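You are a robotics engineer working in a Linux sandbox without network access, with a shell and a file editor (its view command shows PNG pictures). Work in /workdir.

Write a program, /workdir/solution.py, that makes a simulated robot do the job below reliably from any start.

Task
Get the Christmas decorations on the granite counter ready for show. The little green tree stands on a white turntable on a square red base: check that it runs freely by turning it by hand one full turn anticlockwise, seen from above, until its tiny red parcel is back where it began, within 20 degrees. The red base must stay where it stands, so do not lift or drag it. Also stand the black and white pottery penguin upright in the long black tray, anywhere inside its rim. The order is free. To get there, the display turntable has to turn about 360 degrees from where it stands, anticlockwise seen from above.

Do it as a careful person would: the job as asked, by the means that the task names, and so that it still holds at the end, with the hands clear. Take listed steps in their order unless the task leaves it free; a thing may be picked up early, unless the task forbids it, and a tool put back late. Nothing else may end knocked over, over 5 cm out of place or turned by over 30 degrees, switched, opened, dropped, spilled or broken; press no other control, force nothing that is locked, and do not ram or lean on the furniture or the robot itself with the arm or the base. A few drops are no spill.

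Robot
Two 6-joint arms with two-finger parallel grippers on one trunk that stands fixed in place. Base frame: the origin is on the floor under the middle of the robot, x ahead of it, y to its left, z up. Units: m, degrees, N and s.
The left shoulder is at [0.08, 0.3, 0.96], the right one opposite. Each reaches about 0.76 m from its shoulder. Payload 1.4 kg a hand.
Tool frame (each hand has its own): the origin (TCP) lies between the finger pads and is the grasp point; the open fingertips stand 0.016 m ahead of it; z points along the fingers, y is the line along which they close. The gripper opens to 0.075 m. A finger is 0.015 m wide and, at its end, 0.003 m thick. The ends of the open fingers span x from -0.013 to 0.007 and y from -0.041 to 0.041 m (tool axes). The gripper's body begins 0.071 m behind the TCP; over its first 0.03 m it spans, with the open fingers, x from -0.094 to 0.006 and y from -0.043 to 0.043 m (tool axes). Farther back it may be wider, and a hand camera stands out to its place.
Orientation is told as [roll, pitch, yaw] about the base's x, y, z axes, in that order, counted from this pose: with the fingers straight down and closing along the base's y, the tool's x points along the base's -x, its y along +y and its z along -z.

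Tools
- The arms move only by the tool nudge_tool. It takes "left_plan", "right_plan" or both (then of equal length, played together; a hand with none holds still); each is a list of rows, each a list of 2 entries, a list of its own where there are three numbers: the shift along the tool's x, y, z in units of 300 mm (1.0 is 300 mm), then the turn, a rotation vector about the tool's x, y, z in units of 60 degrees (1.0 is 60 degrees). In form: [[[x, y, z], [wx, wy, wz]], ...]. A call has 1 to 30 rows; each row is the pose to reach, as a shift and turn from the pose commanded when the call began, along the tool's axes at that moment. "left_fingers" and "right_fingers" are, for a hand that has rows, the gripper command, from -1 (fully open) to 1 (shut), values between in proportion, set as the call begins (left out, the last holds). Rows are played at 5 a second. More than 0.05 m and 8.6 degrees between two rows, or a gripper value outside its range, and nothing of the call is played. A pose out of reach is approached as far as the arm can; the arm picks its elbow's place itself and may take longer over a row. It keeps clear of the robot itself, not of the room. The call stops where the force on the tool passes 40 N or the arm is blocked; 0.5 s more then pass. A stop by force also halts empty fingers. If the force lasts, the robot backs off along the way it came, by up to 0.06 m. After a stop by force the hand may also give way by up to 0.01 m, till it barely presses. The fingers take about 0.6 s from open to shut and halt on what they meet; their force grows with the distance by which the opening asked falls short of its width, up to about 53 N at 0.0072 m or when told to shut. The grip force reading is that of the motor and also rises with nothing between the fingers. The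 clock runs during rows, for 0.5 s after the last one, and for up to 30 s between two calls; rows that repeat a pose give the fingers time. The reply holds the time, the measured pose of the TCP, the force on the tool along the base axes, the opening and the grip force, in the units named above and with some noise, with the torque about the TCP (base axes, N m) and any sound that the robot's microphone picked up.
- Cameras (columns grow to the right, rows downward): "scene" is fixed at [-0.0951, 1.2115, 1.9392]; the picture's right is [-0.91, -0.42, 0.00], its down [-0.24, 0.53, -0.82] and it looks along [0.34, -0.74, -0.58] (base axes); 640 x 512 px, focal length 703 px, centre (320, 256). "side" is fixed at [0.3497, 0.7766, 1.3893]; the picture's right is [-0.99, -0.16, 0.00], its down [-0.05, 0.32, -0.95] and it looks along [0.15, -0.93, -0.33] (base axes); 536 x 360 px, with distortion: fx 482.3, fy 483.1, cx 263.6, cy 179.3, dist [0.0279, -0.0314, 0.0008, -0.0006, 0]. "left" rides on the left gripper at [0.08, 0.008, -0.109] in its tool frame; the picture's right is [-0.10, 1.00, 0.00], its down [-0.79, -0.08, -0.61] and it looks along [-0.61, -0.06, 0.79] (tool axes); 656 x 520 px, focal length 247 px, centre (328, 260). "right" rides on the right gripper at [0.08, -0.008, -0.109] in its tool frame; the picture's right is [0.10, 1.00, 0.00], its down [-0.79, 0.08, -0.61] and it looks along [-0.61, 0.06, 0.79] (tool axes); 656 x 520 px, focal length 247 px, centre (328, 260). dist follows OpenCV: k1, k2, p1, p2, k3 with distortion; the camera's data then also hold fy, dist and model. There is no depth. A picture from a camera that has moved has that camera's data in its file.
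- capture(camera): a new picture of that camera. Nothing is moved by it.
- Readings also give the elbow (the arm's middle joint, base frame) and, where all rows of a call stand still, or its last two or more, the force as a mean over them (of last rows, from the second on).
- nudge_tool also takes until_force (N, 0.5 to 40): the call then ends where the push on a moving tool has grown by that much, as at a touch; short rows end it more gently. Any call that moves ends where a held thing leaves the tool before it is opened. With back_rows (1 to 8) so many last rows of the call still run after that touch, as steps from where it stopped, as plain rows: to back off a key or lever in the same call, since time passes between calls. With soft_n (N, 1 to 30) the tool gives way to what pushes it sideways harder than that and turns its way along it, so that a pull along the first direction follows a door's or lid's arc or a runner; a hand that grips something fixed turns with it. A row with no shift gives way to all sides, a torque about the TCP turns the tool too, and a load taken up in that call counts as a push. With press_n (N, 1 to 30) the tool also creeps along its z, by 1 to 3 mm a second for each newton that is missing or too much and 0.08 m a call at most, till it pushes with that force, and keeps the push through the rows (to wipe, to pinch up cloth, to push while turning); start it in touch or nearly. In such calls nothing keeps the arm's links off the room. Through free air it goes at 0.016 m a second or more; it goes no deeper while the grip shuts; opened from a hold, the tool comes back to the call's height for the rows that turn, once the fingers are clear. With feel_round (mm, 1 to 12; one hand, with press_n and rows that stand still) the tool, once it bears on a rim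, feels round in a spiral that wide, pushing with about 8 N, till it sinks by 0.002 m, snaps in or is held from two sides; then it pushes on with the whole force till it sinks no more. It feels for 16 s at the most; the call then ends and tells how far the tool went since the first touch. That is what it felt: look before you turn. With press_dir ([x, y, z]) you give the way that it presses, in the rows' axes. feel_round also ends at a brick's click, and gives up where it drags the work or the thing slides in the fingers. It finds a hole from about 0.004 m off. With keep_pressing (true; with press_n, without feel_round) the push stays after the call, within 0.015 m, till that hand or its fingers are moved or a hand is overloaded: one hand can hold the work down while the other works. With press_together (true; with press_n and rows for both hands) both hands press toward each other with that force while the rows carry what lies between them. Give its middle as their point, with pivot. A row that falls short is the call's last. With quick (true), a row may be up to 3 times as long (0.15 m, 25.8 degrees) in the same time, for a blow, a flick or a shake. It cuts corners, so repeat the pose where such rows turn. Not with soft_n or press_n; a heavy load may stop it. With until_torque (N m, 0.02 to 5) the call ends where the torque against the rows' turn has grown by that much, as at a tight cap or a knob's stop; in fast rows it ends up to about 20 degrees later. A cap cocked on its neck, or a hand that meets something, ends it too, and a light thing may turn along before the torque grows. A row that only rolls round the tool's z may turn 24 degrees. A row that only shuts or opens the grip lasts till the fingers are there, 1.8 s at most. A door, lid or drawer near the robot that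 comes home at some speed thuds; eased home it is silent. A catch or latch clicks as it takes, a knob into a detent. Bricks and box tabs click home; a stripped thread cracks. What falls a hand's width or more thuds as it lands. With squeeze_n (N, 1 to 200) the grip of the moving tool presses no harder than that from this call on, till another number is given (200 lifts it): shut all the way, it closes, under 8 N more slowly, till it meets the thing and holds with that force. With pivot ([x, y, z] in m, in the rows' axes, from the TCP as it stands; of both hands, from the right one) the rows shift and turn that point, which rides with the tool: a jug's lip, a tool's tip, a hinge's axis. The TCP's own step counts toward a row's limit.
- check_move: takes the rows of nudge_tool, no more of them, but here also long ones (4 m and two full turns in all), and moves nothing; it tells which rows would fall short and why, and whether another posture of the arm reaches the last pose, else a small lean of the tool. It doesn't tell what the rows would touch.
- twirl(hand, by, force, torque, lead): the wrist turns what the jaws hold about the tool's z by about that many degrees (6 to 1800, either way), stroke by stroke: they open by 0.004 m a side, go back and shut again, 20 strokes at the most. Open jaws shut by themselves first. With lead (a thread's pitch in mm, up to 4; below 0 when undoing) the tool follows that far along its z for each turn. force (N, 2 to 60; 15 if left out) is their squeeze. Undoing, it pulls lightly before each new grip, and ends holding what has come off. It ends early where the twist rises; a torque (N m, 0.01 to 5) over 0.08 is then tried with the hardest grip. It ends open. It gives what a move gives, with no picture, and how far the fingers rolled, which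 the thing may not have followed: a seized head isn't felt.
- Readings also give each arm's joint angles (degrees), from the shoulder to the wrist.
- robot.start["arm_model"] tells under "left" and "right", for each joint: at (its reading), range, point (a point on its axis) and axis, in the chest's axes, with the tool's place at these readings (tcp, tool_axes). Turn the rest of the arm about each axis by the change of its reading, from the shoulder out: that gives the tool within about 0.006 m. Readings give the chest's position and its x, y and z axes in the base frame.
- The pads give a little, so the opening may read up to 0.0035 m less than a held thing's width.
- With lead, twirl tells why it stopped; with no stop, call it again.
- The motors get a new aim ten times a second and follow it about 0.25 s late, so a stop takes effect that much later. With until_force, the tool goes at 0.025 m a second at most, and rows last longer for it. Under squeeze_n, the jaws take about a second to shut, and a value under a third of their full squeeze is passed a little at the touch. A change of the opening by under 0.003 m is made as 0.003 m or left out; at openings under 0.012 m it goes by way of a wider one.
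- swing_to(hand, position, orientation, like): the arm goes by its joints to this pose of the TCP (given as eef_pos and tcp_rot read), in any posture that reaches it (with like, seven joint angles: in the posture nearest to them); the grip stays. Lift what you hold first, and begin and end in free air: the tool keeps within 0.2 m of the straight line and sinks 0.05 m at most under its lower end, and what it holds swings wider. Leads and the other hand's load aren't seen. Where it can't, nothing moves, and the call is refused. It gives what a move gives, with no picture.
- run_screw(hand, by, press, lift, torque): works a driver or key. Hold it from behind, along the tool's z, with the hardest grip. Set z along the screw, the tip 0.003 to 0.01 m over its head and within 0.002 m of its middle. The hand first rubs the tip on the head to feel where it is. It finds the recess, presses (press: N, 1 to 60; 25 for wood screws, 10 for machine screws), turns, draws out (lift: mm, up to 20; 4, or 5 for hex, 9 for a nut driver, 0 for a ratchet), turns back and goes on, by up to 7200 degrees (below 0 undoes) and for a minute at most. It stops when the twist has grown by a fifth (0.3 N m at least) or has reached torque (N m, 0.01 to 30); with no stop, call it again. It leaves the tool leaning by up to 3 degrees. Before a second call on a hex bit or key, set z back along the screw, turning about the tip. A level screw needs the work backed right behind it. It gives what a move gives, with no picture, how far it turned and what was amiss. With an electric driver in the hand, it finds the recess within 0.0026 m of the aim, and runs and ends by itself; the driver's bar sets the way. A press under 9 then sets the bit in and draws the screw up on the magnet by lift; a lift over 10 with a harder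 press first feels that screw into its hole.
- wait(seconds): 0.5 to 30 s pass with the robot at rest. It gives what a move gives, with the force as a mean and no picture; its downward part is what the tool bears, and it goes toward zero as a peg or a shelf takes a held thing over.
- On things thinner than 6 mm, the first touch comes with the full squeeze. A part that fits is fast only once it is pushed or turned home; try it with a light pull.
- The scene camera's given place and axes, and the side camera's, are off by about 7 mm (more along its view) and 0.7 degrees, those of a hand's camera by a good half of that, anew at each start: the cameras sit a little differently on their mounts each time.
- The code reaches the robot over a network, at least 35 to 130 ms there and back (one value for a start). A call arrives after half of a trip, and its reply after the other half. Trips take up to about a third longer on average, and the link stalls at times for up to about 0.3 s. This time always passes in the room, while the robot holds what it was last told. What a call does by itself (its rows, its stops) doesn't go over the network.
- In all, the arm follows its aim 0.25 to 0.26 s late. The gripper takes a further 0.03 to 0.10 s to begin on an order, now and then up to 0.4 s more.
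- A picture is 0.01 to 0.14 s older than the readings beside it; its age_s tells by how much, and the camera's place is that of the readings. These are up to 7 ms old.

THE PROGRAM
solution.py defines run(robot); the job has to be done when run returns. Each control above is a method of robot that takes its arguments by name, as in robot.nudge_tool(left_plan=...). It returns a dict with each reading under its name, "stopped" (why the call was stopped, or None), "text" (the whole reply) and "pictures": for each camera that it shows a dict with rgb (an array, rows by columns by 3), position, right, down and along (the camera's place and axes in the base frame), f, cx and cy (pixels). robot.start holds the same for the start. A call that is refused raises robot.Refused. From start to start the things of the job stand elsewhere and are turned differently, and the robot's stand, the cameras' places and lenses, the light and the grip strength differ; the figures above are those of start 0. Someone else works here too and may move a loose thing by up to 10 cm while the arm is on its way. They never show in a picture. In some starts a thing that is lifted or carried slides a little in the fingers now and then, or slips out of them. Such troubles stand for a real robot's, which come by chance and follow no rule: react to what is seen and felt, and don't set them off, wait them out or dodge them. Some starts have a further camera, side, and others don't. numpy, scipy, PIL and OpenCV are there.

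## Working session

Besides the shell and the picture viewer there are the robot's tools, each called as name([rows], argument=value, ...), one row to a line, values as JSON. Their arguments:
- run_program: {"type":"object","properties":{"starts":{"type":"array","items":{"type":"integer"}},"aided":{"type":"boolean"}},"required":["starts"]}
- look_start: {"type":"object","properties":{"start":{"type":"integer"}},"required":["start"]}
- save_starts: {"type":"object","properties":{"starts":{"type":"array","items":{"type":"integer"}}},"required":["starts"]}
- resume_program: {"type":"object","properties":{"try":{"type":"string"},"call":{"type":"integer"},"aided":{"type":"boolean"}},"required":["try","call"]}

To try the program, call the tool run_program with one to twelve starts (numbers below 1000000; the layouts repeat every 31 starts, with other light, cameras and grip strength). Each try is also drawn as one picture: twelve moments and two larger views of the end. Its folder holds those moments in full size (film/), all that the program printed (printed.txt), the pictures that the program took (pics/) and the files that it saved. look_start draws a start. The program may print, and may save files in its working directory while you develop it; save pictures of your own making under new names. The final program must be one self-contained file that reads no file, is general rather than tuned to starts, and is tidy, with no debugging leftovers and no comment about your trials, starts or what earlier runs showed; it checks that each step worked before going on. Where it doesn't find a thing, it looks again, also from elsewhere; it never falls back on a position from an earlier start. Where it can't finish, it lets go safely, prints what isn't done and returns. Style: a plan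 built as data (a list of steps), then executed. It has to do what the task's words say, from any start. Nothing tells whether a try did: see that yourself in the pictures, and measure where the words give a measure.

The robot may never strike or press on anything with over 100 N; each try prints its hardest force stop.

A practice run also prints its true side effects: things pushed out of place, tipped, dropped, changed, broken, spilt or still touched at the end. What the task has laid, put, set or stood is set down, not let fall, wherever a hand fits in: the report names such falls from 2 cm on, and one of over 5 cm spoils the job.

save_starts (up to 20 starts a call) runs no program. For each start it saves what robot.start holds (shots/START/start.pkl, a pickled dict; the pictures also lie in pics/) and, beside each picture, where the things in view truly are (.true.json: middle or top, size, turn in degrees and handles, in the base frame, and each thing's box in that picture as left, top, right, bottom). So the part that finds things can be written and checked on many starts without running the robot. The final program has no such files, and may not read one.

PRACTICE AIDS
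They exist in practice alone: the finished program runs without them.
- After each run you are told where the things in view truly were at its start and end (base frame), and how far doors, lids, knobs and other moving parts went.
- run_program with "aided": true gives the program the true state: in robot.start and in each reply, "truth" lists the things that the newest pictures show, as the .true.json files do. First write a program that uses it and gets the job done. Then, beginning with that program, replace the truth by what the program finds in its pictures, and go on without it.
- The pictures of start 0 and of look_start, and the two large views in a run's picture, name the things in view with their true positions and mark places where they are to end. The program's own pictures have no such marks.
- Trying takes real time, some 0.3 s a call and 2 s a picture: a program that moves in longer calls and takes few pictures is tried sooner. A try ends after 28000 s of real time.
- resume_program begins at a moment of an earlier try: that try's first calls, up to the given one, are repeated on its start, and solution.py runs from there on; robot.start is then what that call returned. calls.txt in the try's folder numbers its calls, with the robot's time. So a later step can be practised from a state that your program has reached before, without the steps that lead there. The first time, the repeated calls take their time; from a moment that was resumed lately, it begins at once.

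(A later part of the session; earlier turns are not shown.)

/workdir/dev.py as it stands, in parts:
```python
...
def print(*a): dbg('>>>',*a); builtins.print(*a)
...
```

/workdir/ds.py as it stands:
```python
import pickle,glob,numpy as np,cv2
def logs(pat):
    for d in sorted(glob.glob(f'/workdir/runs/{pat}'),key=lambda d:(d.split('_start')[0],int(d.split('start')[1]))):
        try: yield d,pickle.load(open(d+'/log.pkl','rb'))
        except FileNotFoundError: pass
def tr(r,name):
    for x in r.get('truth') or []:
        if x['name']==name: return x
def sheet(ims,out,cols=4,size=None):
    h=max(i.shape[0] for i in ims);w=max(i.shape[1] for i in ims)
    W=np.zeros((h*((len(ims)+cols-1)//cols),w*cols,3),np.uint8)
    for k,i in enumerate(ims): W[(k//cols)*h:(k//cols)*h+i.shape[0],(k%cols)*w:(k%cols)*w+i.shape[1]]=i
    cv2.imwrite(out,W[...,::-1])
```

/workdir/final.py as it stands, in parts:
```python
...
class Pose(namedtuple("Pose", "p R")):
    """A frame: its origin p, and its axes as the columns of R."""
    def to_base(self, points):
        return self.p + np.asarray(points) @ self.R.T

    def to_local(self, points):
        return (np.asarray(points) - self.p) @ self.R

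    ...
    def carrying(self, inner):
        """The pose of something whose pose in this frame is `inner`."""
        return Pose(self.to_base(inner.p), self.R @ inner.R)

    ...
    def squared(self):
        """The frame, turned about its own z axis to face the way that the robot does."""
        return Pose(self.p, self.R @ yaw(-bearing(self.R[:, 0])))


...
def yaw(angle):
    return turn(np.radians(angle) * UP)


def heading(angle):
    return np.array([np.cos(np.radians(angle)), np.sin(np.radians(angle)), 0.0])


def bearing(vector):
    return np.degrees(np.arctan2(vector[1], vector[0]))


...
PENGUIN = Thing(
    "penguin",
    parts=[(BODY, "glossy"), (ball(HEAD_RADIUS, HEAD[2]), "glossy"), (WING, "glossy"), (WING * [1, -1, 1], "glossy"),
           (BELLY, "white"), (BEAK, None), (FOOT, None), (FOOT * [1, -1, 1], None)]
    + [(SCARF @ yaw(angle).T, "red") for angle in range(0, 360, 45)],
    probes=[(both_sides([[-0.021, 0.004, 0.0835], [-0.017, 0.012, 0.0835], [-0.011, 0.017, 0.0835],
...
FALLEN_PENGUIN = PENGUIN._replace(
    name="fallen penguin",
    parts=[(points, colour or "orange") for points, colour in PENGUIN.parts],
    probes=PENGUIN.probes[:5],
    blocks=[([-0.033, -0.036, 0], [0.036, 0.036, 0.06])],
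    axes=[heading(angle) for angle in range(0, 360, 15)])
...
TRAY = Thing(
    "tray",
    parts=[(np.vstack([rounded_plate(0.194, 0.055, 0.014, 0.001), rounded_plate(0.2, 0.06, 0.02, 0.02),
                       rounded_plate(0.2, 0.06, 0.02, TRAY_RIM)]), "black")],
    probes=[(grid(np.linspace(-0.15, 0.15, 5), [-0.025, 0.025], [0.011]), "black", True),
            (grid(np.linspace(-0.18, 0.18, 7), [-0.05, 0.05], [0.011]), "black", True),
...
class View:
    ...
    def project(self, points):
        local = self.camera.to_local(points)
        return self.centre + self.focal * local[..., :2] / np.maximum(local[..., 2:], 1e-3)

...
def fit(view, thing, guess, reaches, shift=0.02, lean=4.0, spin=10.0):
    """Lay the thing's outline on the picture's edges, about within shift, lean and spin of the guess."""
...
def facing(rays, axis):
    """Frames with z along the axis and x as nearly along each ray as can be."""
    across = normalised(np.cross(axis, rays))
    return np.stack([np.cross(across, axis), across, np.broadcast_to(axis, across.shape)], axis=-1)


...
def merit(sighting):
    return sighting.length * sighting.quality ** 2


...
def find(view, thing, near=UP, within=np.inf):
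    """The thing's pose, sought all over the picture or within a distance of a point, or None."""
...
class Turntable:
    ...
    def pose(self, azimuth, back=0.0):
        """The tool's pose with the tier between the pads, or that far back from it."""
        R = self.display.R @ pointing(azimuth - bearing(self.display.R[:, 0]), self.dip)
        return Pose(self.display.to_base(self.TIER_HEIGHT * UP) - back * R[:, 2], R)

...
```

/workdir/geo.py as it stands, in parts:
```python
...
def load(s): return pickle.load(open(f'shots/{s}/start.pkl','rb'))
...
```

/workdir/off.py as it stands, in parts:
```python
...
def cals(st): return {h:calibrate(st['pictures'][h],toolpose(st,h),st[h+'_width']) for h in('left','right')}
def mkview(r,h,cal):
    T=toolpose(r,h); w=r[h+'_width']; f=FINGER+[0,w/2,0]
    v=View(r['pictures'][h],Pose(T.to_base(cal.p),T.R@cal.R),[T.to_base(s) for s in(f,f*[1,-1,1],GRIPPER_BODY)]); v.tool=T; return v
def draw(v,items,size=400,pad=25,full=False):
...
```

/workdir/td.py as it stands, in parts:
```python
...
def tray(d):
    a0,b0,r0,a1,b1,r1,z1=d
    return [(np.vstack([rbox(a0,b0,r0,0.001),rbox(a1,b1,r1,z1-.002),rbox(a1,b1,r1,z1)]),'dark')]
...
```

```bash
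cd /workdir && cut -c1-230 runs/061_start234/out.txt | grep -v "/bring \|/park \|tree display\|find penguin: NONE\|^    find tray" | head -40; echo; cut -c1-230 runs/062_start67/out.txt | grep -v "/bring \|/park \|tree display\|find penguin: NONE\|^    find tray\|fallen penguin: NONE" | head -90
```

```text
RESUMED 040_start234 60.5
>>> Survey: can't find the penguin and the tray.
    find fallen penguin: NONE | true None None None
    find fallen penguin: NONE | true None None None
    find fallen penguin: NONE | true None None None
    find fallen penguin: [ 0.7038 -0.2661  0.9551] tilt 92 q 0.57 l 0.26 | true None None None
    find fallen penguin: [ 0.657  -0.2165  0.9457] tilt 90 q 0.41 l 0.31 | true None None None
>>> Survey: the penguin is out of reach.
>>> Survey: can't find the penguin and the tray.
    find fallen penguin: NONE | true None None None
    find fallen penguin: NONE | true None None None
    find fallen penguin: NONE | true None None None
    find fallen penguin: [ 0.613  -0.1841  0.9798] tilt 79 q 0.64 l 0.53 | true None None None
    find fallen penguin: [ 0.5975 -0.1695  0.9687] tilt 85 q 0.50 l 0.26 | true None None None
    GRASP right az 6 dip 35 short 0.012 gaps [  4. 196.  20.   5. 100. 275.  95.  59.] sides (0.0375, 0.0375) penguin [ 0.613  -0.1841  0.9798] yaw 214 place [ 0.588  -0.1655  0.9703] post [ 0.019  0.144 -0.017]
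    track NONE
>>> Survey: the fallen penguin is no longer where it was.
>>> Survey: can't find the penguin and the tray.
    find fallen penguin: NONE | true None None None
    find fallen penguin: NONE | true None None None
    find fallen penguin: [ 0.7361 -0.2949  0.9391] tilt 87 q 0.48 l 0.20 | true None None None
    find fallen penguin: [ 0.8307 -0.2157  0.9536] tilt 89 q 0.44 l 0.17 | true None None None
>>> Survey: the penguin is out of reach.
>>> Survey: can't find the penguin and the tray.
    find fallen penguin: NONE | true None None None
    find fallen penguin: NONE | true None None None
    find fallen penguin: NONE | true None None None
    find fallen penguin: [ 0.6099 -0.1809  0.9802] tilt 78 q 0.62 l 0.65 | true None None None
    find fallen penguin: NONE | true None None None
    GRASP right az 6 dip 35 short 0.012 gaps [  3. 194.  20.   6.  99. 272.  87.  58.] sides (0.0375, 0.0375) penguin [ 0.6099 -0.1809  0.9802] yaw 214 place [ 0.5842 -0.163   0.9724] post [ 0.129  0.049 -0.01 ]
    track NONE
>>> Survey: the fallen penguin is no longer where it was.
>>> Not done: stand the penguin in the tray.
TRUTH {'name': 'pottery penguin', 'centre': [0.585, -0.109, 0.977], 'size': [0.082, 0.067, 0.121], 'yaw': -88.0, 'tilt': 81, 'foot_top_z': [0.915, 1.038]}

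RESUMED 048_start67 160.8
>>> Survey: can't find the penguin and the tray.
    find fallen penguin: [ 0.5804 -0.0241  0.9753] tilt 98 q 0.66 l 0.56 | true None None None
    find fallen penguin: [ 0.5877 -0.0174  0.9731] tilt 100 q 0.54 l 0.50 | true None None None
    find fallen penguin: [ 0.5823 -0.0267  0.974 ] tilt 97 q 0.68 l 0.61 | true None None None
    find fallen penguin: [ 0.6116 -0.0515  0.9538] tilt 96 q 0.64 l 0.68 | true None None None
    find fallen penguin: [ 0.5861 -0.0233  0.9626] tilt 96 q 0.64 l 0.86 | true None None None
    GRASP right az 42 dip 72 short 0.012 gaps [ -1. 296. 118.  13. 131. 243.  74.  59.] sides (0.0375, 0.0375) penguin [ 0.5823 -0.0267  0.974 ] yaw 47 place [ 0.5531 -0.0686  0.9365] post [ 0.113 -0.043 -0.043]
    track c [ 0.551  -0.0723  0.9675] moved [ 3.  1. -2.] axis -124 tilt 99 q 0.58 head in tool [ 69.  -34.1 226.1] | true [0.549, -0.073, 0.967] 99
    GRASP right az 36 dip 72 short 0.012 gaps [ -4. 241. 115.  12. 130. 206.  71.  59.] sides (0.0375, 0.0375) penguin [ 0.5842 -0.0231  0.9763] yaw 47 place [ 0.5534 -0.0651  0.9387] post [ 0.107 -0.045 -0.043]
>>> Approach: the right arm can't reach where it has to go.
#37 t=284.7 withdraw/let_go r at [ 0.3421 -0.1418  1.2208] dip 39 az 16 lag [0.5 3.9 6.1] [ 0.2 -1.5  0.7] F [1.7, 1.0, 0.5] w 0.0 g 44.8 el 61.5 
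>>> Survey: can't find the penguin and the tray.
    find fallen penguin: [ 0.5781 -0.0253  0.9764] tilt 97 q 0.65 l 0.56 | true None None None
    find fallen penguin: [ 0.5858 -0.0207  0.9774] tilt 99 q 0.67 l 0.48 | true None None None
    find fallen penguin: [ 0.5815 -0.0267  0.9741] tilt 97 q 0.65 l 0.67 | true None None None
    find fallen penguin: [ 0.6093 -0.0492  0.9555] tilt 96 q 0.65 l 0.72 | true None None None
    find fallen penguin: [ 0.5813 -0.0185  0.9672] tilt 98 q 0.60 l 0.75 | true None None None
    GRASP right az 42 dip 65 short 0.012 gaps [ -5. 250. 122.  19. 130. 202.  71.  59.] sides (0.0375, 0.0375) penguin [ 0.5858 -0.0207  0.9774] yaw 50 place [ 0.557  -0.063   0.9393] post [ 0.109 -0.047 -0.042]
    track c [ 0.5522 -0.0716  0.9671] moved [ 0. -1. -1.] axis -124 tilt 99 q 0.56 head in tool [ 73.9 -36.8 225.7] | true [0.549, -0.073, 0.967] 99
    GRASP right az 42 dip 65 short 0.012 gaps [ -5. 251. 123.  19. 130. 205.  70.  59.] sides (0.0375, 0.0375) penguin [ 0.5852 -0.0223  0.9763] yaw 47 place [ 0.5535 -0.0644  0.939 ] post [ 0.108 -0.045 -0.043]
#74 t=403.3 approach r at [ 0.4888 -0.1399  1.0806] dip 64 az 41 lag [ 0.5  3.3 13.2] [-0.1 -2.2  0.5] F [-2.9, -0.2, -2.3] w 0.075 g 0.1 el 27.6 
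    track c [ 0.5496 -0.0727  0.968 ] moved [-2. -1.  1.] axis -123 tilt 98 q 0.62 head in tool [  5.9   2.  128.7] | true [0.549, -0.073, 0.967] 99
#76 t=408.6 approach r at [ 0.5014 -0.1294  1.0463] dip 64 az 41 lag [2.3 2.1 6.6] [-0.4 -1.3  1.1] F [3.9, 0.1, 2.1] w 0.075 g 0.0 el 42.7 
    track c [ 0.5484 -0.0708  0.9682] moved [-1.  2.  0.] axis -123 tilt 98 q 0.55 head in tool [ 4.8  4.2 90.6] | true [0.549, -0.073, 0.967] 99
#78 t=413.4 approach r at [ 0.5119 -0.1182  1.0142] dip 64 az 41 lag [ 3.5  2.2 15.2] [-0.  -2.4  1.1] F [0.5, -0.1, 1.1] w 0.075 g 0.1 el 48.3 
    track c [ 0.5489 -0.0692  0.9673] moved [ 1.  2. -1.] axis -123 tilt 99 q 0.55 head in tool [ 3.2  2.9 57. ] | true [0.549, -0.073, 0.967] 99
#80 t=419.2 reach_head r at [ 0.5247 -0.1047  0.9793] dip 64 az 41 lag [ 3.9  3.2 18.1] [ 0.2 -2.3  1.3] F [-0.7, -0.6, 1.2] w 0.075 g 0.0 el 52.0 
    track c [ 0.5487 -0.0689  0.967 ] moved [-0.  0. -0.] axis -123 tilt 98 q 0.50 head in tool [ 5.1  2.1 17.6] | true [0.549, -0.073, 0.967] 99
#82 t=425.6 reach_head r at [ 0.5209 -0.1096  0.9781] dip 64 az 40 lag [ 2.6  0.8 21.6] [ 0.  -2.4  1. ] F [-2.7, -2.6, 2.7] w 0.075 g 0.1 el 55.7 
    track c [ 0.5485 -0.0685  0.967 ] moved [ 0.  0. -0.] axis -123 tilt 99 q 0.48 head in tool [-1.1  1.4 19.7] | true [0.549, -0.073, 0.967] 99
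#84 t=432.7 reach_head r at [ 0.52   -0.1091  0.9776] dip 64 az 41 lag [ 1.7  0.6 25.3] [ 0.3 -2.5  1.3] F [0.9, -0.8, 5.5] w 0.075 g 0.0 el 56.5 
    track c [ 0.5487 -0.0676  0.967 ] moved [ 0.  1. -1.] axis -122 tilt 100 q 0.51 head in tool [-1.8  0.5 20.2] | true [0.549, -0.073, 0.967] 99
#86 t=439.4 reach_head r at [ 0.5201 -0.109   0.9772] dip 64 az 41 lag [ 1.1 -0.1 29.2] [ 0.4 -2.3  1. ] F [3.6, 0.2, 9.6] w 0.075 g 0.0 el 56.4 
>>> Reach head: something holds the hand back.
#87 t=444.9 withdraw/let_go r at [ 0.4784 -0.1452  1.043 ] dip 63 az 39 lag [3.4 4.6 5.9] [-0.7 -0.9  0.6] F [2.2, 1.7, 1.2] w 0.075 g 0.0 el 60.7 
>>> Survey: can't find the penguin and the tray.
    find fallen penguin: [ 0.5799 -0.0251  0.9758] tilt 97 q 0.65 l 0.50 | true None None None
    find fallen penguin: [ 0.5875 -0.0182  0.9739] tilt 100 q 0.52 l 0.45 | true None None None
    find fallen penguin: [ 0.5817 -0.0266  0.9744] tilt 98 q 0.64 l 0.69 | true None None None
    find fallen penguin: [ 0.6088 -0.0477  0.9554] tilt 96 q 0.62 l 0.95 | true None None None
    find fallen penguin: [ 0.5844 -0.0208  0.9681] tilt 98 q 0.60 l 0.87 | true None None None
    GRASP right az 30 dip 72 short 0.012 gaps [  4. 255.  74.  23. 111. 221.  12.  63.] sides (0.0375, 0.029) penguin [ 0.6088 -0.0477  0.9554] yaw 46 place [ 0.5499 -0.0866  0.9336] post [ 0.037  0.011 -0.025]
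    track c [ 0.5549 -0.0731  0.9626] moved [-18.  16.   8.] axis -128 tilt 94 q 0.44 head in tool [ 67.3 -27.5 229.6] | true [0.549, -0.073, 0.967] 99
    GRASP right az 42 dip 65 short 0 gaps [ -7. 247. 117.  18. 121. 205.  63.  62.] sides (0.0375, 0.029) penguin [ 0.5916 -0.0258  0.9672] yaw 50 place [ 0.5534 -0.0661  0.9387] post [ 0.101 -0.042 -0.034]
#124 t=563.0 approach r at [ 0.4946 -0.1354  1.0679] dip 64 az 40 lag [ 0.6  3.7 12.7] [-0.1 -2.4  0.6] F [-4.6, -1.8, -2.9] w 0.0667 g 0.0 el 32.2 
    track c [ 0.5525 -0.0692  0.9631] moved [-1.  3. -0.] axis -125 tilt 95 q 0.46 head in tool [  4.5   4.  118.4] | true [0.549, -0.073, 0.967] 99
#126 t=568.3 approach r at [ 0.5064 -0.1211  1.0333] dip 64 az 40 lag [2.6 2.2 7.5] [-0.4 -1.1  1. ] F [0.7, 0.8, 1.5] w 0.0667 g 0.1 el 43.3 
    track c [ 0.5482 -0.0704  0.9686] moved [-3. -2.  4.] axis -123 tilt 98 q 0.59 head in tool [ 7.6  1.8 74.6] | true [0.549, -0.073, 0.967] 99
#128 t=572.7 approach r at [ 0.5148 -0.1145  1.0045] dip 64 az 41 lag [ 3.   2.6 14.7] [-0.2 -2.2  1.2] F [-6.5, -2.9, -3.0] w 0.0667 g 0.0 el 48.5 
    track c [ 0.5485 -0.0689  0.9674] moved [ 0.  1. -2.] axis -123 tilt 99 q 0.53 head in tool [ 3.6  2.  46.1] | true [0.549, -0.073, 0.967] 99
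#130 t=578.9 reach_head r at [ 0.5276 -0.1021  0.9659] dip 65 az 41 lag [ 3.8  2.2 15.6] [ 0.1 -1.7  1.4] F [-3.0, -1.7, -1.0] w 0.0667 g 0.0 el 51.9 
    track c [ 0.5482 -0.069   0.967 ] moved [-0. -0. -0.] axis -123 tilt 99 q 0.47 head in tool [3.3 0.8 4. ] | true [0.549, -0.073, 0.967] 99
#132 t=586.2 reach_head r at [ 0.5266 -0.1046  0.9653] dip 64 az 40 lag [ 4.7  1.8 18.2] [ 0.1 -2.5  1.4] F [-0.2, -0.6, 0.9] w 0.0667 g 0.0 el 55.0 
    track c [ 0.5475 -0.0694  0.9675] moved [-1. -0.  0.] axis -123 tilt 99 q 0.49 head in tool [1.3 2.1 3.7] | true [0.549, -0.073, 0.967] 99
#134 t=592.0 grip r at [ 0.5267 -0.1041  0.9608] dip 65 az 41 lag [ 4.8  2.3 13.7] [ 0.1 -1.8  1. ] F [2.1, 0.4, 1.1] w 0.0443 g 7.4 el 54.9 
    follow penguin: NONE | true [0.552, -0.072, 0.967] 150.0 99
#136 t=598.5 lift r at [ 0.5453 -0.0603  1.0872] dip 35 az 16 lag [ -5.8   1.  -20.2] [-3.2  3.4  1.6] F [-2.8, -1.6, -5.1] w 0.0415 g 11.2 el 66.0 
#137 t=603.6 lift r at [ 0.5419 -0.059   1.0928] dip 17 az 17 lag [ -3.8   2.6 -20.1] [-2.8  3.5  1.2] F [4.3, 2.6, -0.3] w 0.0415 g 11.5 el 95.6 
#138 t=608.6 lift r at [ 0.5412 -0.0628  1.0993] dip -4 az 16 lag [-1.3  3.5 -9. ] [-2.2  2.5  1.1] F [0.5, 0.0, -0.2] w 0.0415 g 11.9 el 116.4 
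#139 t=613.9 lift r at [ 0.5447 -0.0597  1.0889] dip 16 az 17 lag [ -7.6   2.  -12.1] [-2.6  1.7  1.2] F [-5.2, -2.4, -4.5] w 0.0415 g 11.9 el 97.2 
    follow penguin: NONE | true [0.574, -0.046, 1.113] 139.0 131
#141 t=616.2 carry/bring_foot r at [ 0.5438 -0.0619  1.084 ] dip 16 az 16 lag [-6.6  3.5 -5.5] [-2.3  1.4  1.5] F [-0.5, 0.3, -0.2] w 0.0415 g 11.4 el 97.5 
    follow penguin: NONE | true [0.574, -0.049, 1.108] 138.0 130
#143 t=620.3 set_down r at [ 0.5458 -0.0612  1.0516] dip 16 az 16 lag [-6.2  2.3 -7.8] [-2.7  2.1  1.4] F [0.4, 0.7, -0.2] w 0.0415 g 11.9 el 103.4 
#144 t=622.1 set_down/lower r at [ 0.5458 -0.0614  1.0476] dip 16 az 16 lag [-6.2  2.1 -6.8] [-2.6  2.   1.4] F [-1.3, 0.6, 0.0] w 0.0415 g 11.6 el 104.3 
#145 t=623.9 set_down/lower r at [ 0.5458 -0.0613  1.0421] dip 16 az 16 lag [-6.2  2.2 -7.3] [-2.7  2.1  1.3] F [0.1, 1.2, -0.1] w 0.0415 g 11.1 el 105.0 
#146 t=625.8 set_down/lower r at [ 0.5471 -0.0615  1.0371] dip 16 az 16 lag [-4.9  2.  -7.3] [-2.6  2.   1.3] F [-1.8, 1.1, 0.0] w 0.0415 g 11.4 el 105.6 
#147 t=627.6 set_down/lower r at [ 0.5469 -0.0621  1.0318] dip 16 az 16 lag [-5.1  1.4 -7.6] [-2.6  2.   1.2] F [-0.5, 1.1, 0.2] w 0.0415 g 12.0 el 106.6 
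#148 t=629.4 set_down/lower r at [ 0.5463 -0.0618  1.0263] dip 16 az 16 lag [-5.7  1.7 -8.1] [-2.6  2.1  1.3] F [-0.8, -0.7, 0.0] w 0.0415 g 11.3 el 107.5 
#149 t=631.2 set_down/lower r at [ 0.5468 -0.0618  1.0214] dip 16 az 16 lag [-5.2  1.7 -8. ] [-2.6  2.   1.2] F [-0.3, 0.4, -0.4] w 0.0415 g 11.3 el 108.1 
#150 t=633.0 set_down/lower r at [ 0.5461 -0.0622  1.0167] dip 16 az 16 lag [-5.9  1.3 -7.7] [-2.6  2.1  1.3] F [-0.5, -0.7, 0.2] w 0.0415 g 11.7 el 109.0 
#151 t=634.8 set_down/lower r at [ 0.5469 -0.0619  1.0117] dip 16 az 16 lag [-5.1  1.6 -7.7] [-2.6  1.9  1.3] F [-0.6, -0.8, -0.1] w 0.0415 g 11.4 el 109.6 
#152 t=636.6 set_down/lower r at [ 0.5475 -0.0616  1.0069] dip 16 az 16 lag [-4.5  1.9 -7.5] [-2.6  2.   1.2] F [0.3, 0.5, 0.6] w 0.0415 g 11.3 el 110.0 
#153 t=638.4 set_down/lower r at [ 0.5471 -0.0618  1.002 ] dip 16 az 16 lag [-4.9  1.7 -7.4] [-2.6  2.   1.2] F [-0.7, 0.7, -0.5] w 0.0415 g 12.1 el 110.7 
#154 t=640.2 set_down/lower r at [ 0.5481 -0.0616  0.9978] dip 16 az 16 lag [-3.9  1.9 -6.6] [-2.5  1.9  1.2] F [0.2, 1.0, 1.2] w 0.0415 g 11.7 el 111.2 
#155 t=642.2 set_down/lower r at [ 0.5476 -0.0622  0.992 ] dip 16 az 16 lag [-4.4  1.3 -7.4] [-2.6  2.   1.2] F [-3.0, -1.1, 0.4] w 0.0415 g 11.3 el 111.9 
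#156 t=644.0 set_down/lower r at [ 0.548  -0.0618  0.9871] dip 16 az 16 lag [-4.   1.7 -7.3] [-2.6  2.   1.2] F [-1.9, -0.3, -0.7] w 0.0415 g 12.0 el 112.5 
#157 t=645.8 set_down/lower r at [ 0.5479 -0.062   0.9816] dip 16 az 16 lag [-4.1  1.5 -7.8] [-2.6  2.   1.2] F [-0.3, 0.2, -0.4] w 0.0415 g 11.7 el 113.1 
#158 t=647.6 set_down/lower r at [ 0.548  -0.0621  0.9768] dip 16 az 16 lag [-4.   1.4 -7.6] [-2.6  2.   1.2] F [-0.8, -0.2, -0.5] w 0.0415 g 11.7 el 113.7 
#159 t=649.5 set_down/lower r at [ 0.5478 -0.062   0.9717] dip 16 az 16 lag [-4.2  1.5 -7.7] [-2.6  2.   1.1] F [0.6, 0.4, 0.1] w 0.0415 g 11.5 el 114.3 
#160 t=651.2 set_down/lower r at [ 0.5484 -0.0619  0.9669] dip 16 az 16 lag [-3.6  1.6 -7.5] [-2.5  1.9  1.2] F [0.2, 1.1, -0.1] w 0.0415 g 11.5 el 114.6 
#161 t=653.1 set_down/lower r at [ 0.5482 -0.0626  0.9623] dip 16 az 16 lag [-3.8  0.9 -7.1] [-2.5  1.9  1.1] F [0.5, 1.3, -0.3] w 0.0415 g 11.7 el 115.2 
#162 t=654.9 set_down/lower r at [ 0.55   -0.0614  0.9618] dip 15 az 16 lag [-2.   2.1 -2.6] [-2.2  1.3  1.2] F [0.0, 0.7, 1.0] w 0.0415 g 11.6 el 115.4 
#163 t=656.7 set_down/lower r at [ 0.5513 -0.0607  0.9614] dip 14 az 16 lag [-0.7  2.8  2. ] [-1.7  0.5  1.1] F [0.1, 0.2, 1.0] w 0.0415 g 11.6 el 115.8 
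#164 t=658.5 set_down/lower r at [ 0.5508 -0.0591  0.9613] dip 15 az 17 lag [-0.5  1.6 -0.1] [-0.9  0.   0.7] F [-3.2, -2.0, -1.0] w 0.0415 g 11.2 el 115.4 
    follow penguin: NONE | true [0.581, -0.048, 0.987] 139.0 131
#166 t=661.8 let_go r at [ 0.5503 -0.0589  0.9606] dip 15 az 17 lag [-1.   1.8 -0.8] [-0.9  0.2  0.8] F [0.5, -0.7, 0.1] w 0.0667 g 0.2 el 115.5 
#167 t=665.7 let_go r at [ 0.4939 -0.0727  1.0249] dip 13 az 17 lag [5.8 4.3 8.4] [-0.3 -2.1  1.1] F [3.2, 0.8, 0.0] w 0.0667 g 0.1 el 122.9 
>>> Check tray: can't find the penguin and the tray.
```

```bash
cd /workdir && cat > f5.py <<'E'
import sys,pickle
from off import *
def ims(d,ns):
    L=pickle.load(open(f'runs/{d}/log.pkl','rb'))
    return [np.ascontiguousarray((255*(np.asarray(r['pictures'][h]['rgb'])[::-1,::-1,:3]/255)**.75).astype(np.uint8)) for step,h,r,n in L if n in ns]
I=ims('062_start67',[131,133,135,140])
cv2.imwrite('/tmp/m.png',np.vstack([np.hstack(I[:2]),np.hstack(I[2:])])[...,::-1])
out=[]
for d in ('061_start234','057_start11','063_start228'):
    L=pickle.load(open(f'runs/{d}/log.pkl','rb')); cal=cals(pickle.load(open(f'runs/{d}/start.pkl','rb')))
    row=[]
    for step,h,r,n in [l for l in L if 'seek' not in l[0]][:6]:
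        v=mkview(r,h,cal[h]); c={'061':[0.585,-0.109,0.977],'057':[0.585,-0.131,0.976],'063':[0.567,-0.27,0.967]}[d[:3]]
        u=v.project(np.array(c)); k=2.0
        im=cv2.warpAffine(v.rgb,np.array([[k,0,110-k*u[0]],[0,k,110-k*u[1]]]),(220,220))
        row.append((255*(np.clip(im,0,255)/255)**.7).astype(np.uint8)[::-1,::-1])
    out.append(np.hstack(row))
cv2.imwrite('/tmp/n.png',np.vstack(out)[...,::-1])
E
python f5.py
```

```text
(no output)
```

View /tmp/m.png

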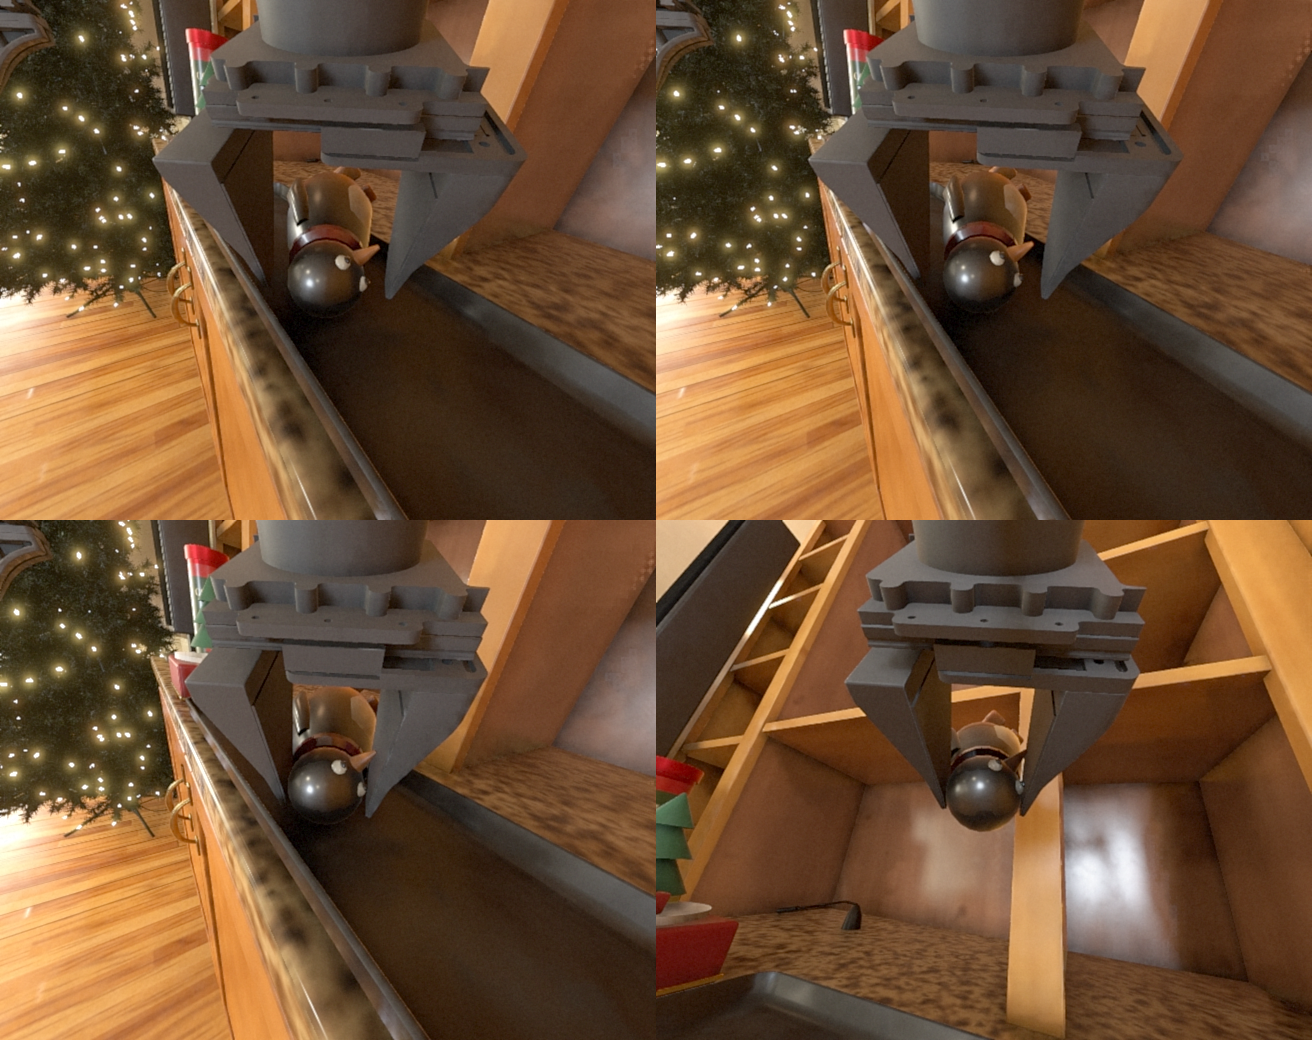

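View /tmp/n.png

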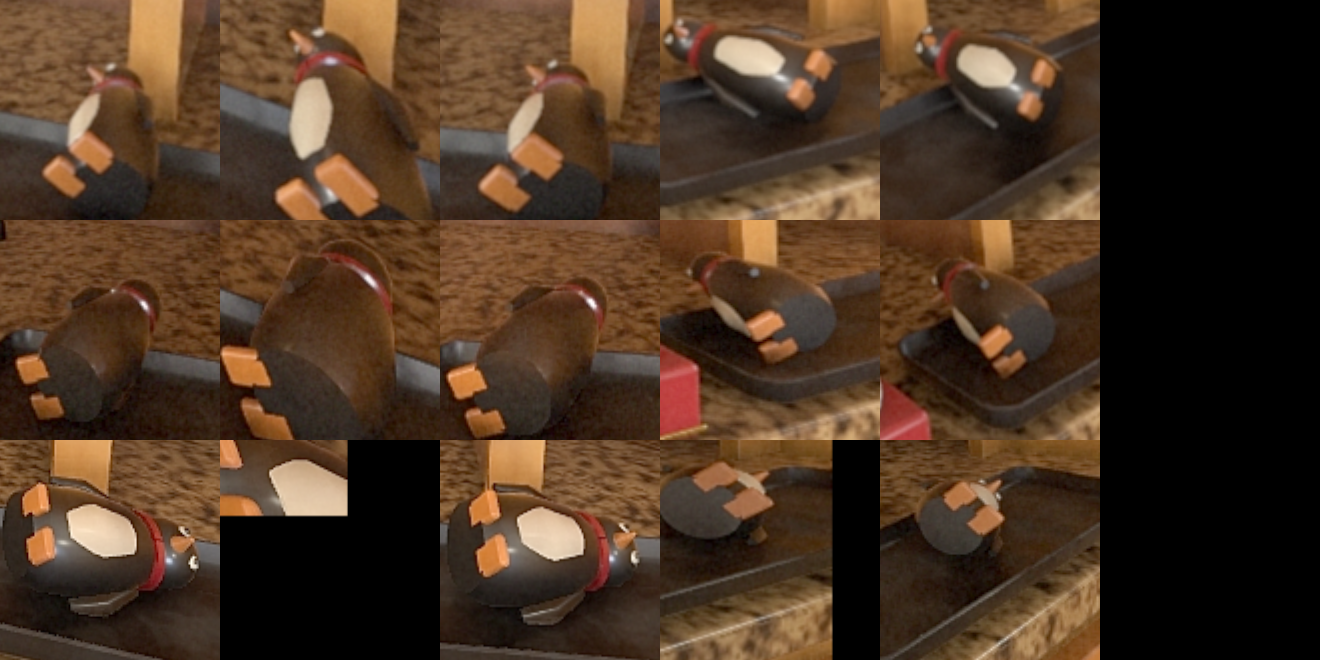

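```bash
cd /workdir && nproc && cat > f6.py <<'E'
import sys,pickle,re,glob
from off import *
V=[]
for d in ['053_start1','053_start3','053_start9','053_start11','053_start12','054_start9','056_start3','057_start11','058_start12','059_start1','061_start234','062_start67','063_start228']:
    L=pickle.load(open(f'runs/{d}/log.pkl','rb')); cal=cals(pickle.load(open(f'runs/{d}/start.pkl','rb')))
    k=0
    for step,h,r,n in L:
        if not(('tour' in step) if d[:3]=='053' else ('survey' in step and 'look_over' not in step)): continue
        if d[:3]=='053': continue
        k+=1
        if k>7: break
        T={t['name']:t for t in r.get('truth') or []}
        V.append((d,n,h,{k:v for k,v in r.items() if k!='truth'},cal[h],T))
print(len(V))
pickle.dump([(d,n,h,r,tuple(c),T) for d,n,h,r,c,T in V],open('fviews2.pkl','wb'))
E
python f6.py
cat > f7.py <<'E'
import sys,pickle,re,glob
from off import *
from multiprocessing import Pool
cv2.setNumThreads(1)
NECK=np.array([0,0,0.0845])
def lying_by(view, tray):
    _, _, sizes, patches = cv2.connectedComponentsWithStats(((view.colours["red"] > 0.5) & ~view.hidden).astype(np.uint8))
    eye, rays = tray.to_local(view.camera.p), view.rays(patches) @ tray.R
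    ranges = (0.05 - eye[2]) / rays[:, 2]
    area = sizes[:, 4] * (ranges / view.focal) ** 2
    scarves = eye + rays * ranges[:, None]
    guesses = []
    for scarf, ray in zip(*(a[(ranges > 0) & (area > 2e-5) & (area < 8e-4) & np.all(np.abs(scarves[:, :2]) < [0.22, 0.15], axis=1)] for a in (scarves, rays))):
        for angle in range(0, 360, 20):
            frame = facing(ray[None], heading(angle))[0]
            guesses += [tray.carrying(Pose(scarf - frame @ PENGUIN.anchor, frame @ yaw(spin))) for spin in range(0, 360, 40)]
    rough = sorted((fit(view, FALLEN_PENGUIN, guess, (10, 6, 4), lean=8, spin=15,shift=0.01) for guess in guesses), key=merit)[-12:]
    fine = [fit(view, FALLEN_PENGUIN, s.pose, (9, 6, 4, 3, 2, 2), lean=8, spin=15) for s in rough]
    return len(guesses), max(fine, key=merit, default=None)
def job(a):
    d,n,h,r,c,T=a; v=mkview(r,h,Pose(*c)); t0=time.time(); tray=find(v,TRAY)
    if tray is None: return f'{d} {n} {h} no tray',None
    k,s=lying_by(v,tray)
    if s is None: return f'{d} {n} {h} none',None
    P,Tr=T.get('pottery penguin'),T.get('long black tray')
    e=(tray.squared().to_local(s.pose.to_base([0,0,.06]))-(np.array(P['centre'])-Tr['centre']+[0,0,.011]))*1000 if P and Tr else np.zeros(3)
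    return f"{d} {n} {h} guesses {k} q {s.quality:.2f} merit {merit(s):.1f} err {e.round()} axis {bearing(s.pose.R[:,2]):.0f} tilt {np.degrees(np.arccos(s.pose.R[2,2])):.0f} t {time.time()-t0:.0f}",draw(v,[(FALLEN_PENGUIN,s.pose)],size=160,pad=10)
R=Pool().map(job,pickle.load(open('fviews2.pkl','rb')))
for s,_ in R: print(s)
ims=[i for _,i in R if i is not None]
while len(ims)%8: ims.append(ims[0]*0)
cv2.imwrite('/tmp/m.png',np.vstack([np.hstack(ims[i:i+8]) for i in range(0,len(ims),8)])[...,::-1])
E
OMP_NUM_THREADS=1 OPENBLAS_NUM_THREADS=1 python f7.py
```

```text
2
56
054_start9 3 right guesses 810 q 0.67 merit 24.9 err [ 3.  2. -4.] axis 24 tilt 82 t 36
054_start9 5 right guesses 324 q 0.30 merit 7.5 err [-141. -188.  -11.] axis -42 tilt 89 t 15
054_start9 7 right guesses 972 q 0.42 merit 7.4 err [19.  1. -5.] axis 30 tilt 92 t 45
054_start9 11 left guesses 162 q 0.82 merit 58.4 err [  9. -24.  -9.] axis 24 tilt 81 t 10
054_start9 13 left guesses 162 q 0.82 merit 47.2 err [-1.  0. -3.] axis 24 tilt 82 t 7
054_start9 15 left no tray
054_start9 19 right guesses 972 q 0.69 merit 31.9 err [ 2.  2. -5.] axis 23 tilt 81 t 38
056_start3 3 right guesses 162 q 0.57 merit 16.9 err [11. -1. -8.] axis 16 tilt 79 t 8
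056_start3 5 right guesses 162 q 0.54 merit 16.2 err [14.  3. -9.] axis 14 tilt 80 t 9
056_start3 7 right guesses 162 q 0.60 merit 20.0 err [13. -4. -8.] axis 16 tilt 79 t 8
056_start3 11 left guesses 162 q 0.73 merit 44.3 err [-1. -5. -3.] axis 17 tilt 82 t 9
056_start3 13 left guesses 162 q 0.74 merit 42.8 err [-2. -5. -2.] axis 17 tilt 82 t 8
056_start3 15 left none
056_start3 17 left guesses 162 q 0.74 merit 40.9 err [-3. -4. -2.] axis 17 tilt 82 t 9
057_start11 3 right guesses 1620 q 0.62 merit 17.0 err [-2. -0. -1.] axis -14 tilt 83 t 69
057_start11 5 right no tray
057_start11 7 right guesses 648 q 0.62 merit 17.9 err [-0. -1. -1.] axis -16 tilt 82 t 28
057_start11 11 left guesses 324 q 0.89 merit 53.4 err [-7. -1. -0.] axis -9 tilt 84 t 14
057_start11 13 left guesses 486 q 0.83 merit 35.0 err [ 12. -36. -14.] axis -10 tilt 84 t 20
057_start11 15 left no tray
057_start11 19 right guesses 810 q 0.63 merit 19.9 err [-4. -1.  0.] axis -11 tilt 85 t 32
058_start12 3 right guesses 162 q 0.74 merit 29.6 err [ 7. -0. -5.] axis 21 tilt 81 t 8
058_start12 5 right no tray
058_start12 7 right guesses 162 q 0.35 merit 7.1 err [24.  0. -5.] axis 32 tilt 91 t 8
058_start12 11 left none
058_start12 13 left guesses 162 q 0.73 merit 37.8 err [-3. -9. -0.] axis 22 tilt 81 t 7
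058_start12 15 left no tray
058_start12 19 right guesses 162 q 0.50 merit 13.2 err [16.  2. -7.] axis 21 tilt 86 t 8
059_start1 3 right guesses 162 q 0.73 merit 27.3 err [ 22.   7. -15.] axis -121 tilt 92 t 9
059_start1 5 right guesses 324 q 0.33 merit 6.3 err [ 28. -39.  -3.] axis -164 tilt 88 t 17
059_start1 7 right guesses 162 q 0.71 merit 27.8 err [ 17.   5. -11.] axis -122 tilt 92 t 8
059_start1 11 left guesses 486 q 0.83 merit 50.0 err [23. -6. -6.] axis -120 tilt 85 t 18
059_start1 13 left guesses 162 q 0.79 merit 38.8 err [ 2. -2. -1.] axis -118 tilt 86 t 9
059_start1 15 left guesses 162 q 0.16 merit 1.6 err [ 200. -118.   -6.] axis 130 tilt 97 t 9
059_start1 19 right guesses 162 q 0.31 merit 5.6 err [-46. -10.  11.] axis 102 tilt 80 t 9
061_start234 18 right guesses 162 q 0.76 merit 31.1 err [-2.  0. -3.] axis 14 tilt 82 t 7
061_start234 20 right guesses 162 q 0.71 merit 39.4 err [-3. -9.  1.] axis 14 tilt 81 t 8
061_start234 22 right guesses 162 q 0.75 merit 30.4 err [-3. -1. -1.] axis 13 tilt 82 t 8
061_start234 26 left guesses 162 q 0.82 merit 55.6 err [-2. -4. -3.] axis 17 tilt 79 t 6
061_start234 28 left guesses 162 q 0.76 merit 41.9 err [-5.  1. -1.] axis 16 tilt 80 t 7
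061_start234 30 left no tray
061_start234 50 right guesses 162 q 0.77 merit 32.4 err [-4. -0. -1.] axis 14 tilt 82 t 8
062_start67 20 right guesses 162 q 0.68 merit 23.7 err [-6.  1.  1.] axis -124 tilt 98 t 8
062_start67 22 right none
062_start67 24 right guesses 162 q 0.68 merit 24.1 err [-5.  1.  0.] axis -125 tilt 98 t 9
062_start67 28 left none
062_start67 30 left guesses 324 q 0.62 merit 20.0 err [-3.  2. -1.] axis -124 tilt 97 t 14
062_start67 32 left none
062_start67 36 right guesses 162 q 0.58 merit 18.4 err [-3.  2. -1.] axis -124 tilt 99 t 8
063_start228 18 right guesses 162 q 0.73 merit 42.8 err [ 4.  2. -3.] axis -69 tilt 98 t 9
063_start228 20 right none
063_start228 22 right guesses 162 q 0.74 merit 40.8 err [ 4. -1. -3.] axis -69 tilt 98 t 9
063_start228 26 left guesses 324 q 0.34 merit 10.7 err [-23. -18.  16.] axis -97 tilt 83 t 12
063_start228 28 left guesses 162 q 0.25 merit 5.9 err [-130.  125.   10.] axis -8 tilt 86 t 7
063_start228 30 left no tray
063_start228 50 right guesses 162 q 0.74 merit 44.7 err [ 4.  1. -3.] axis -69 tilt 97 t 8
```

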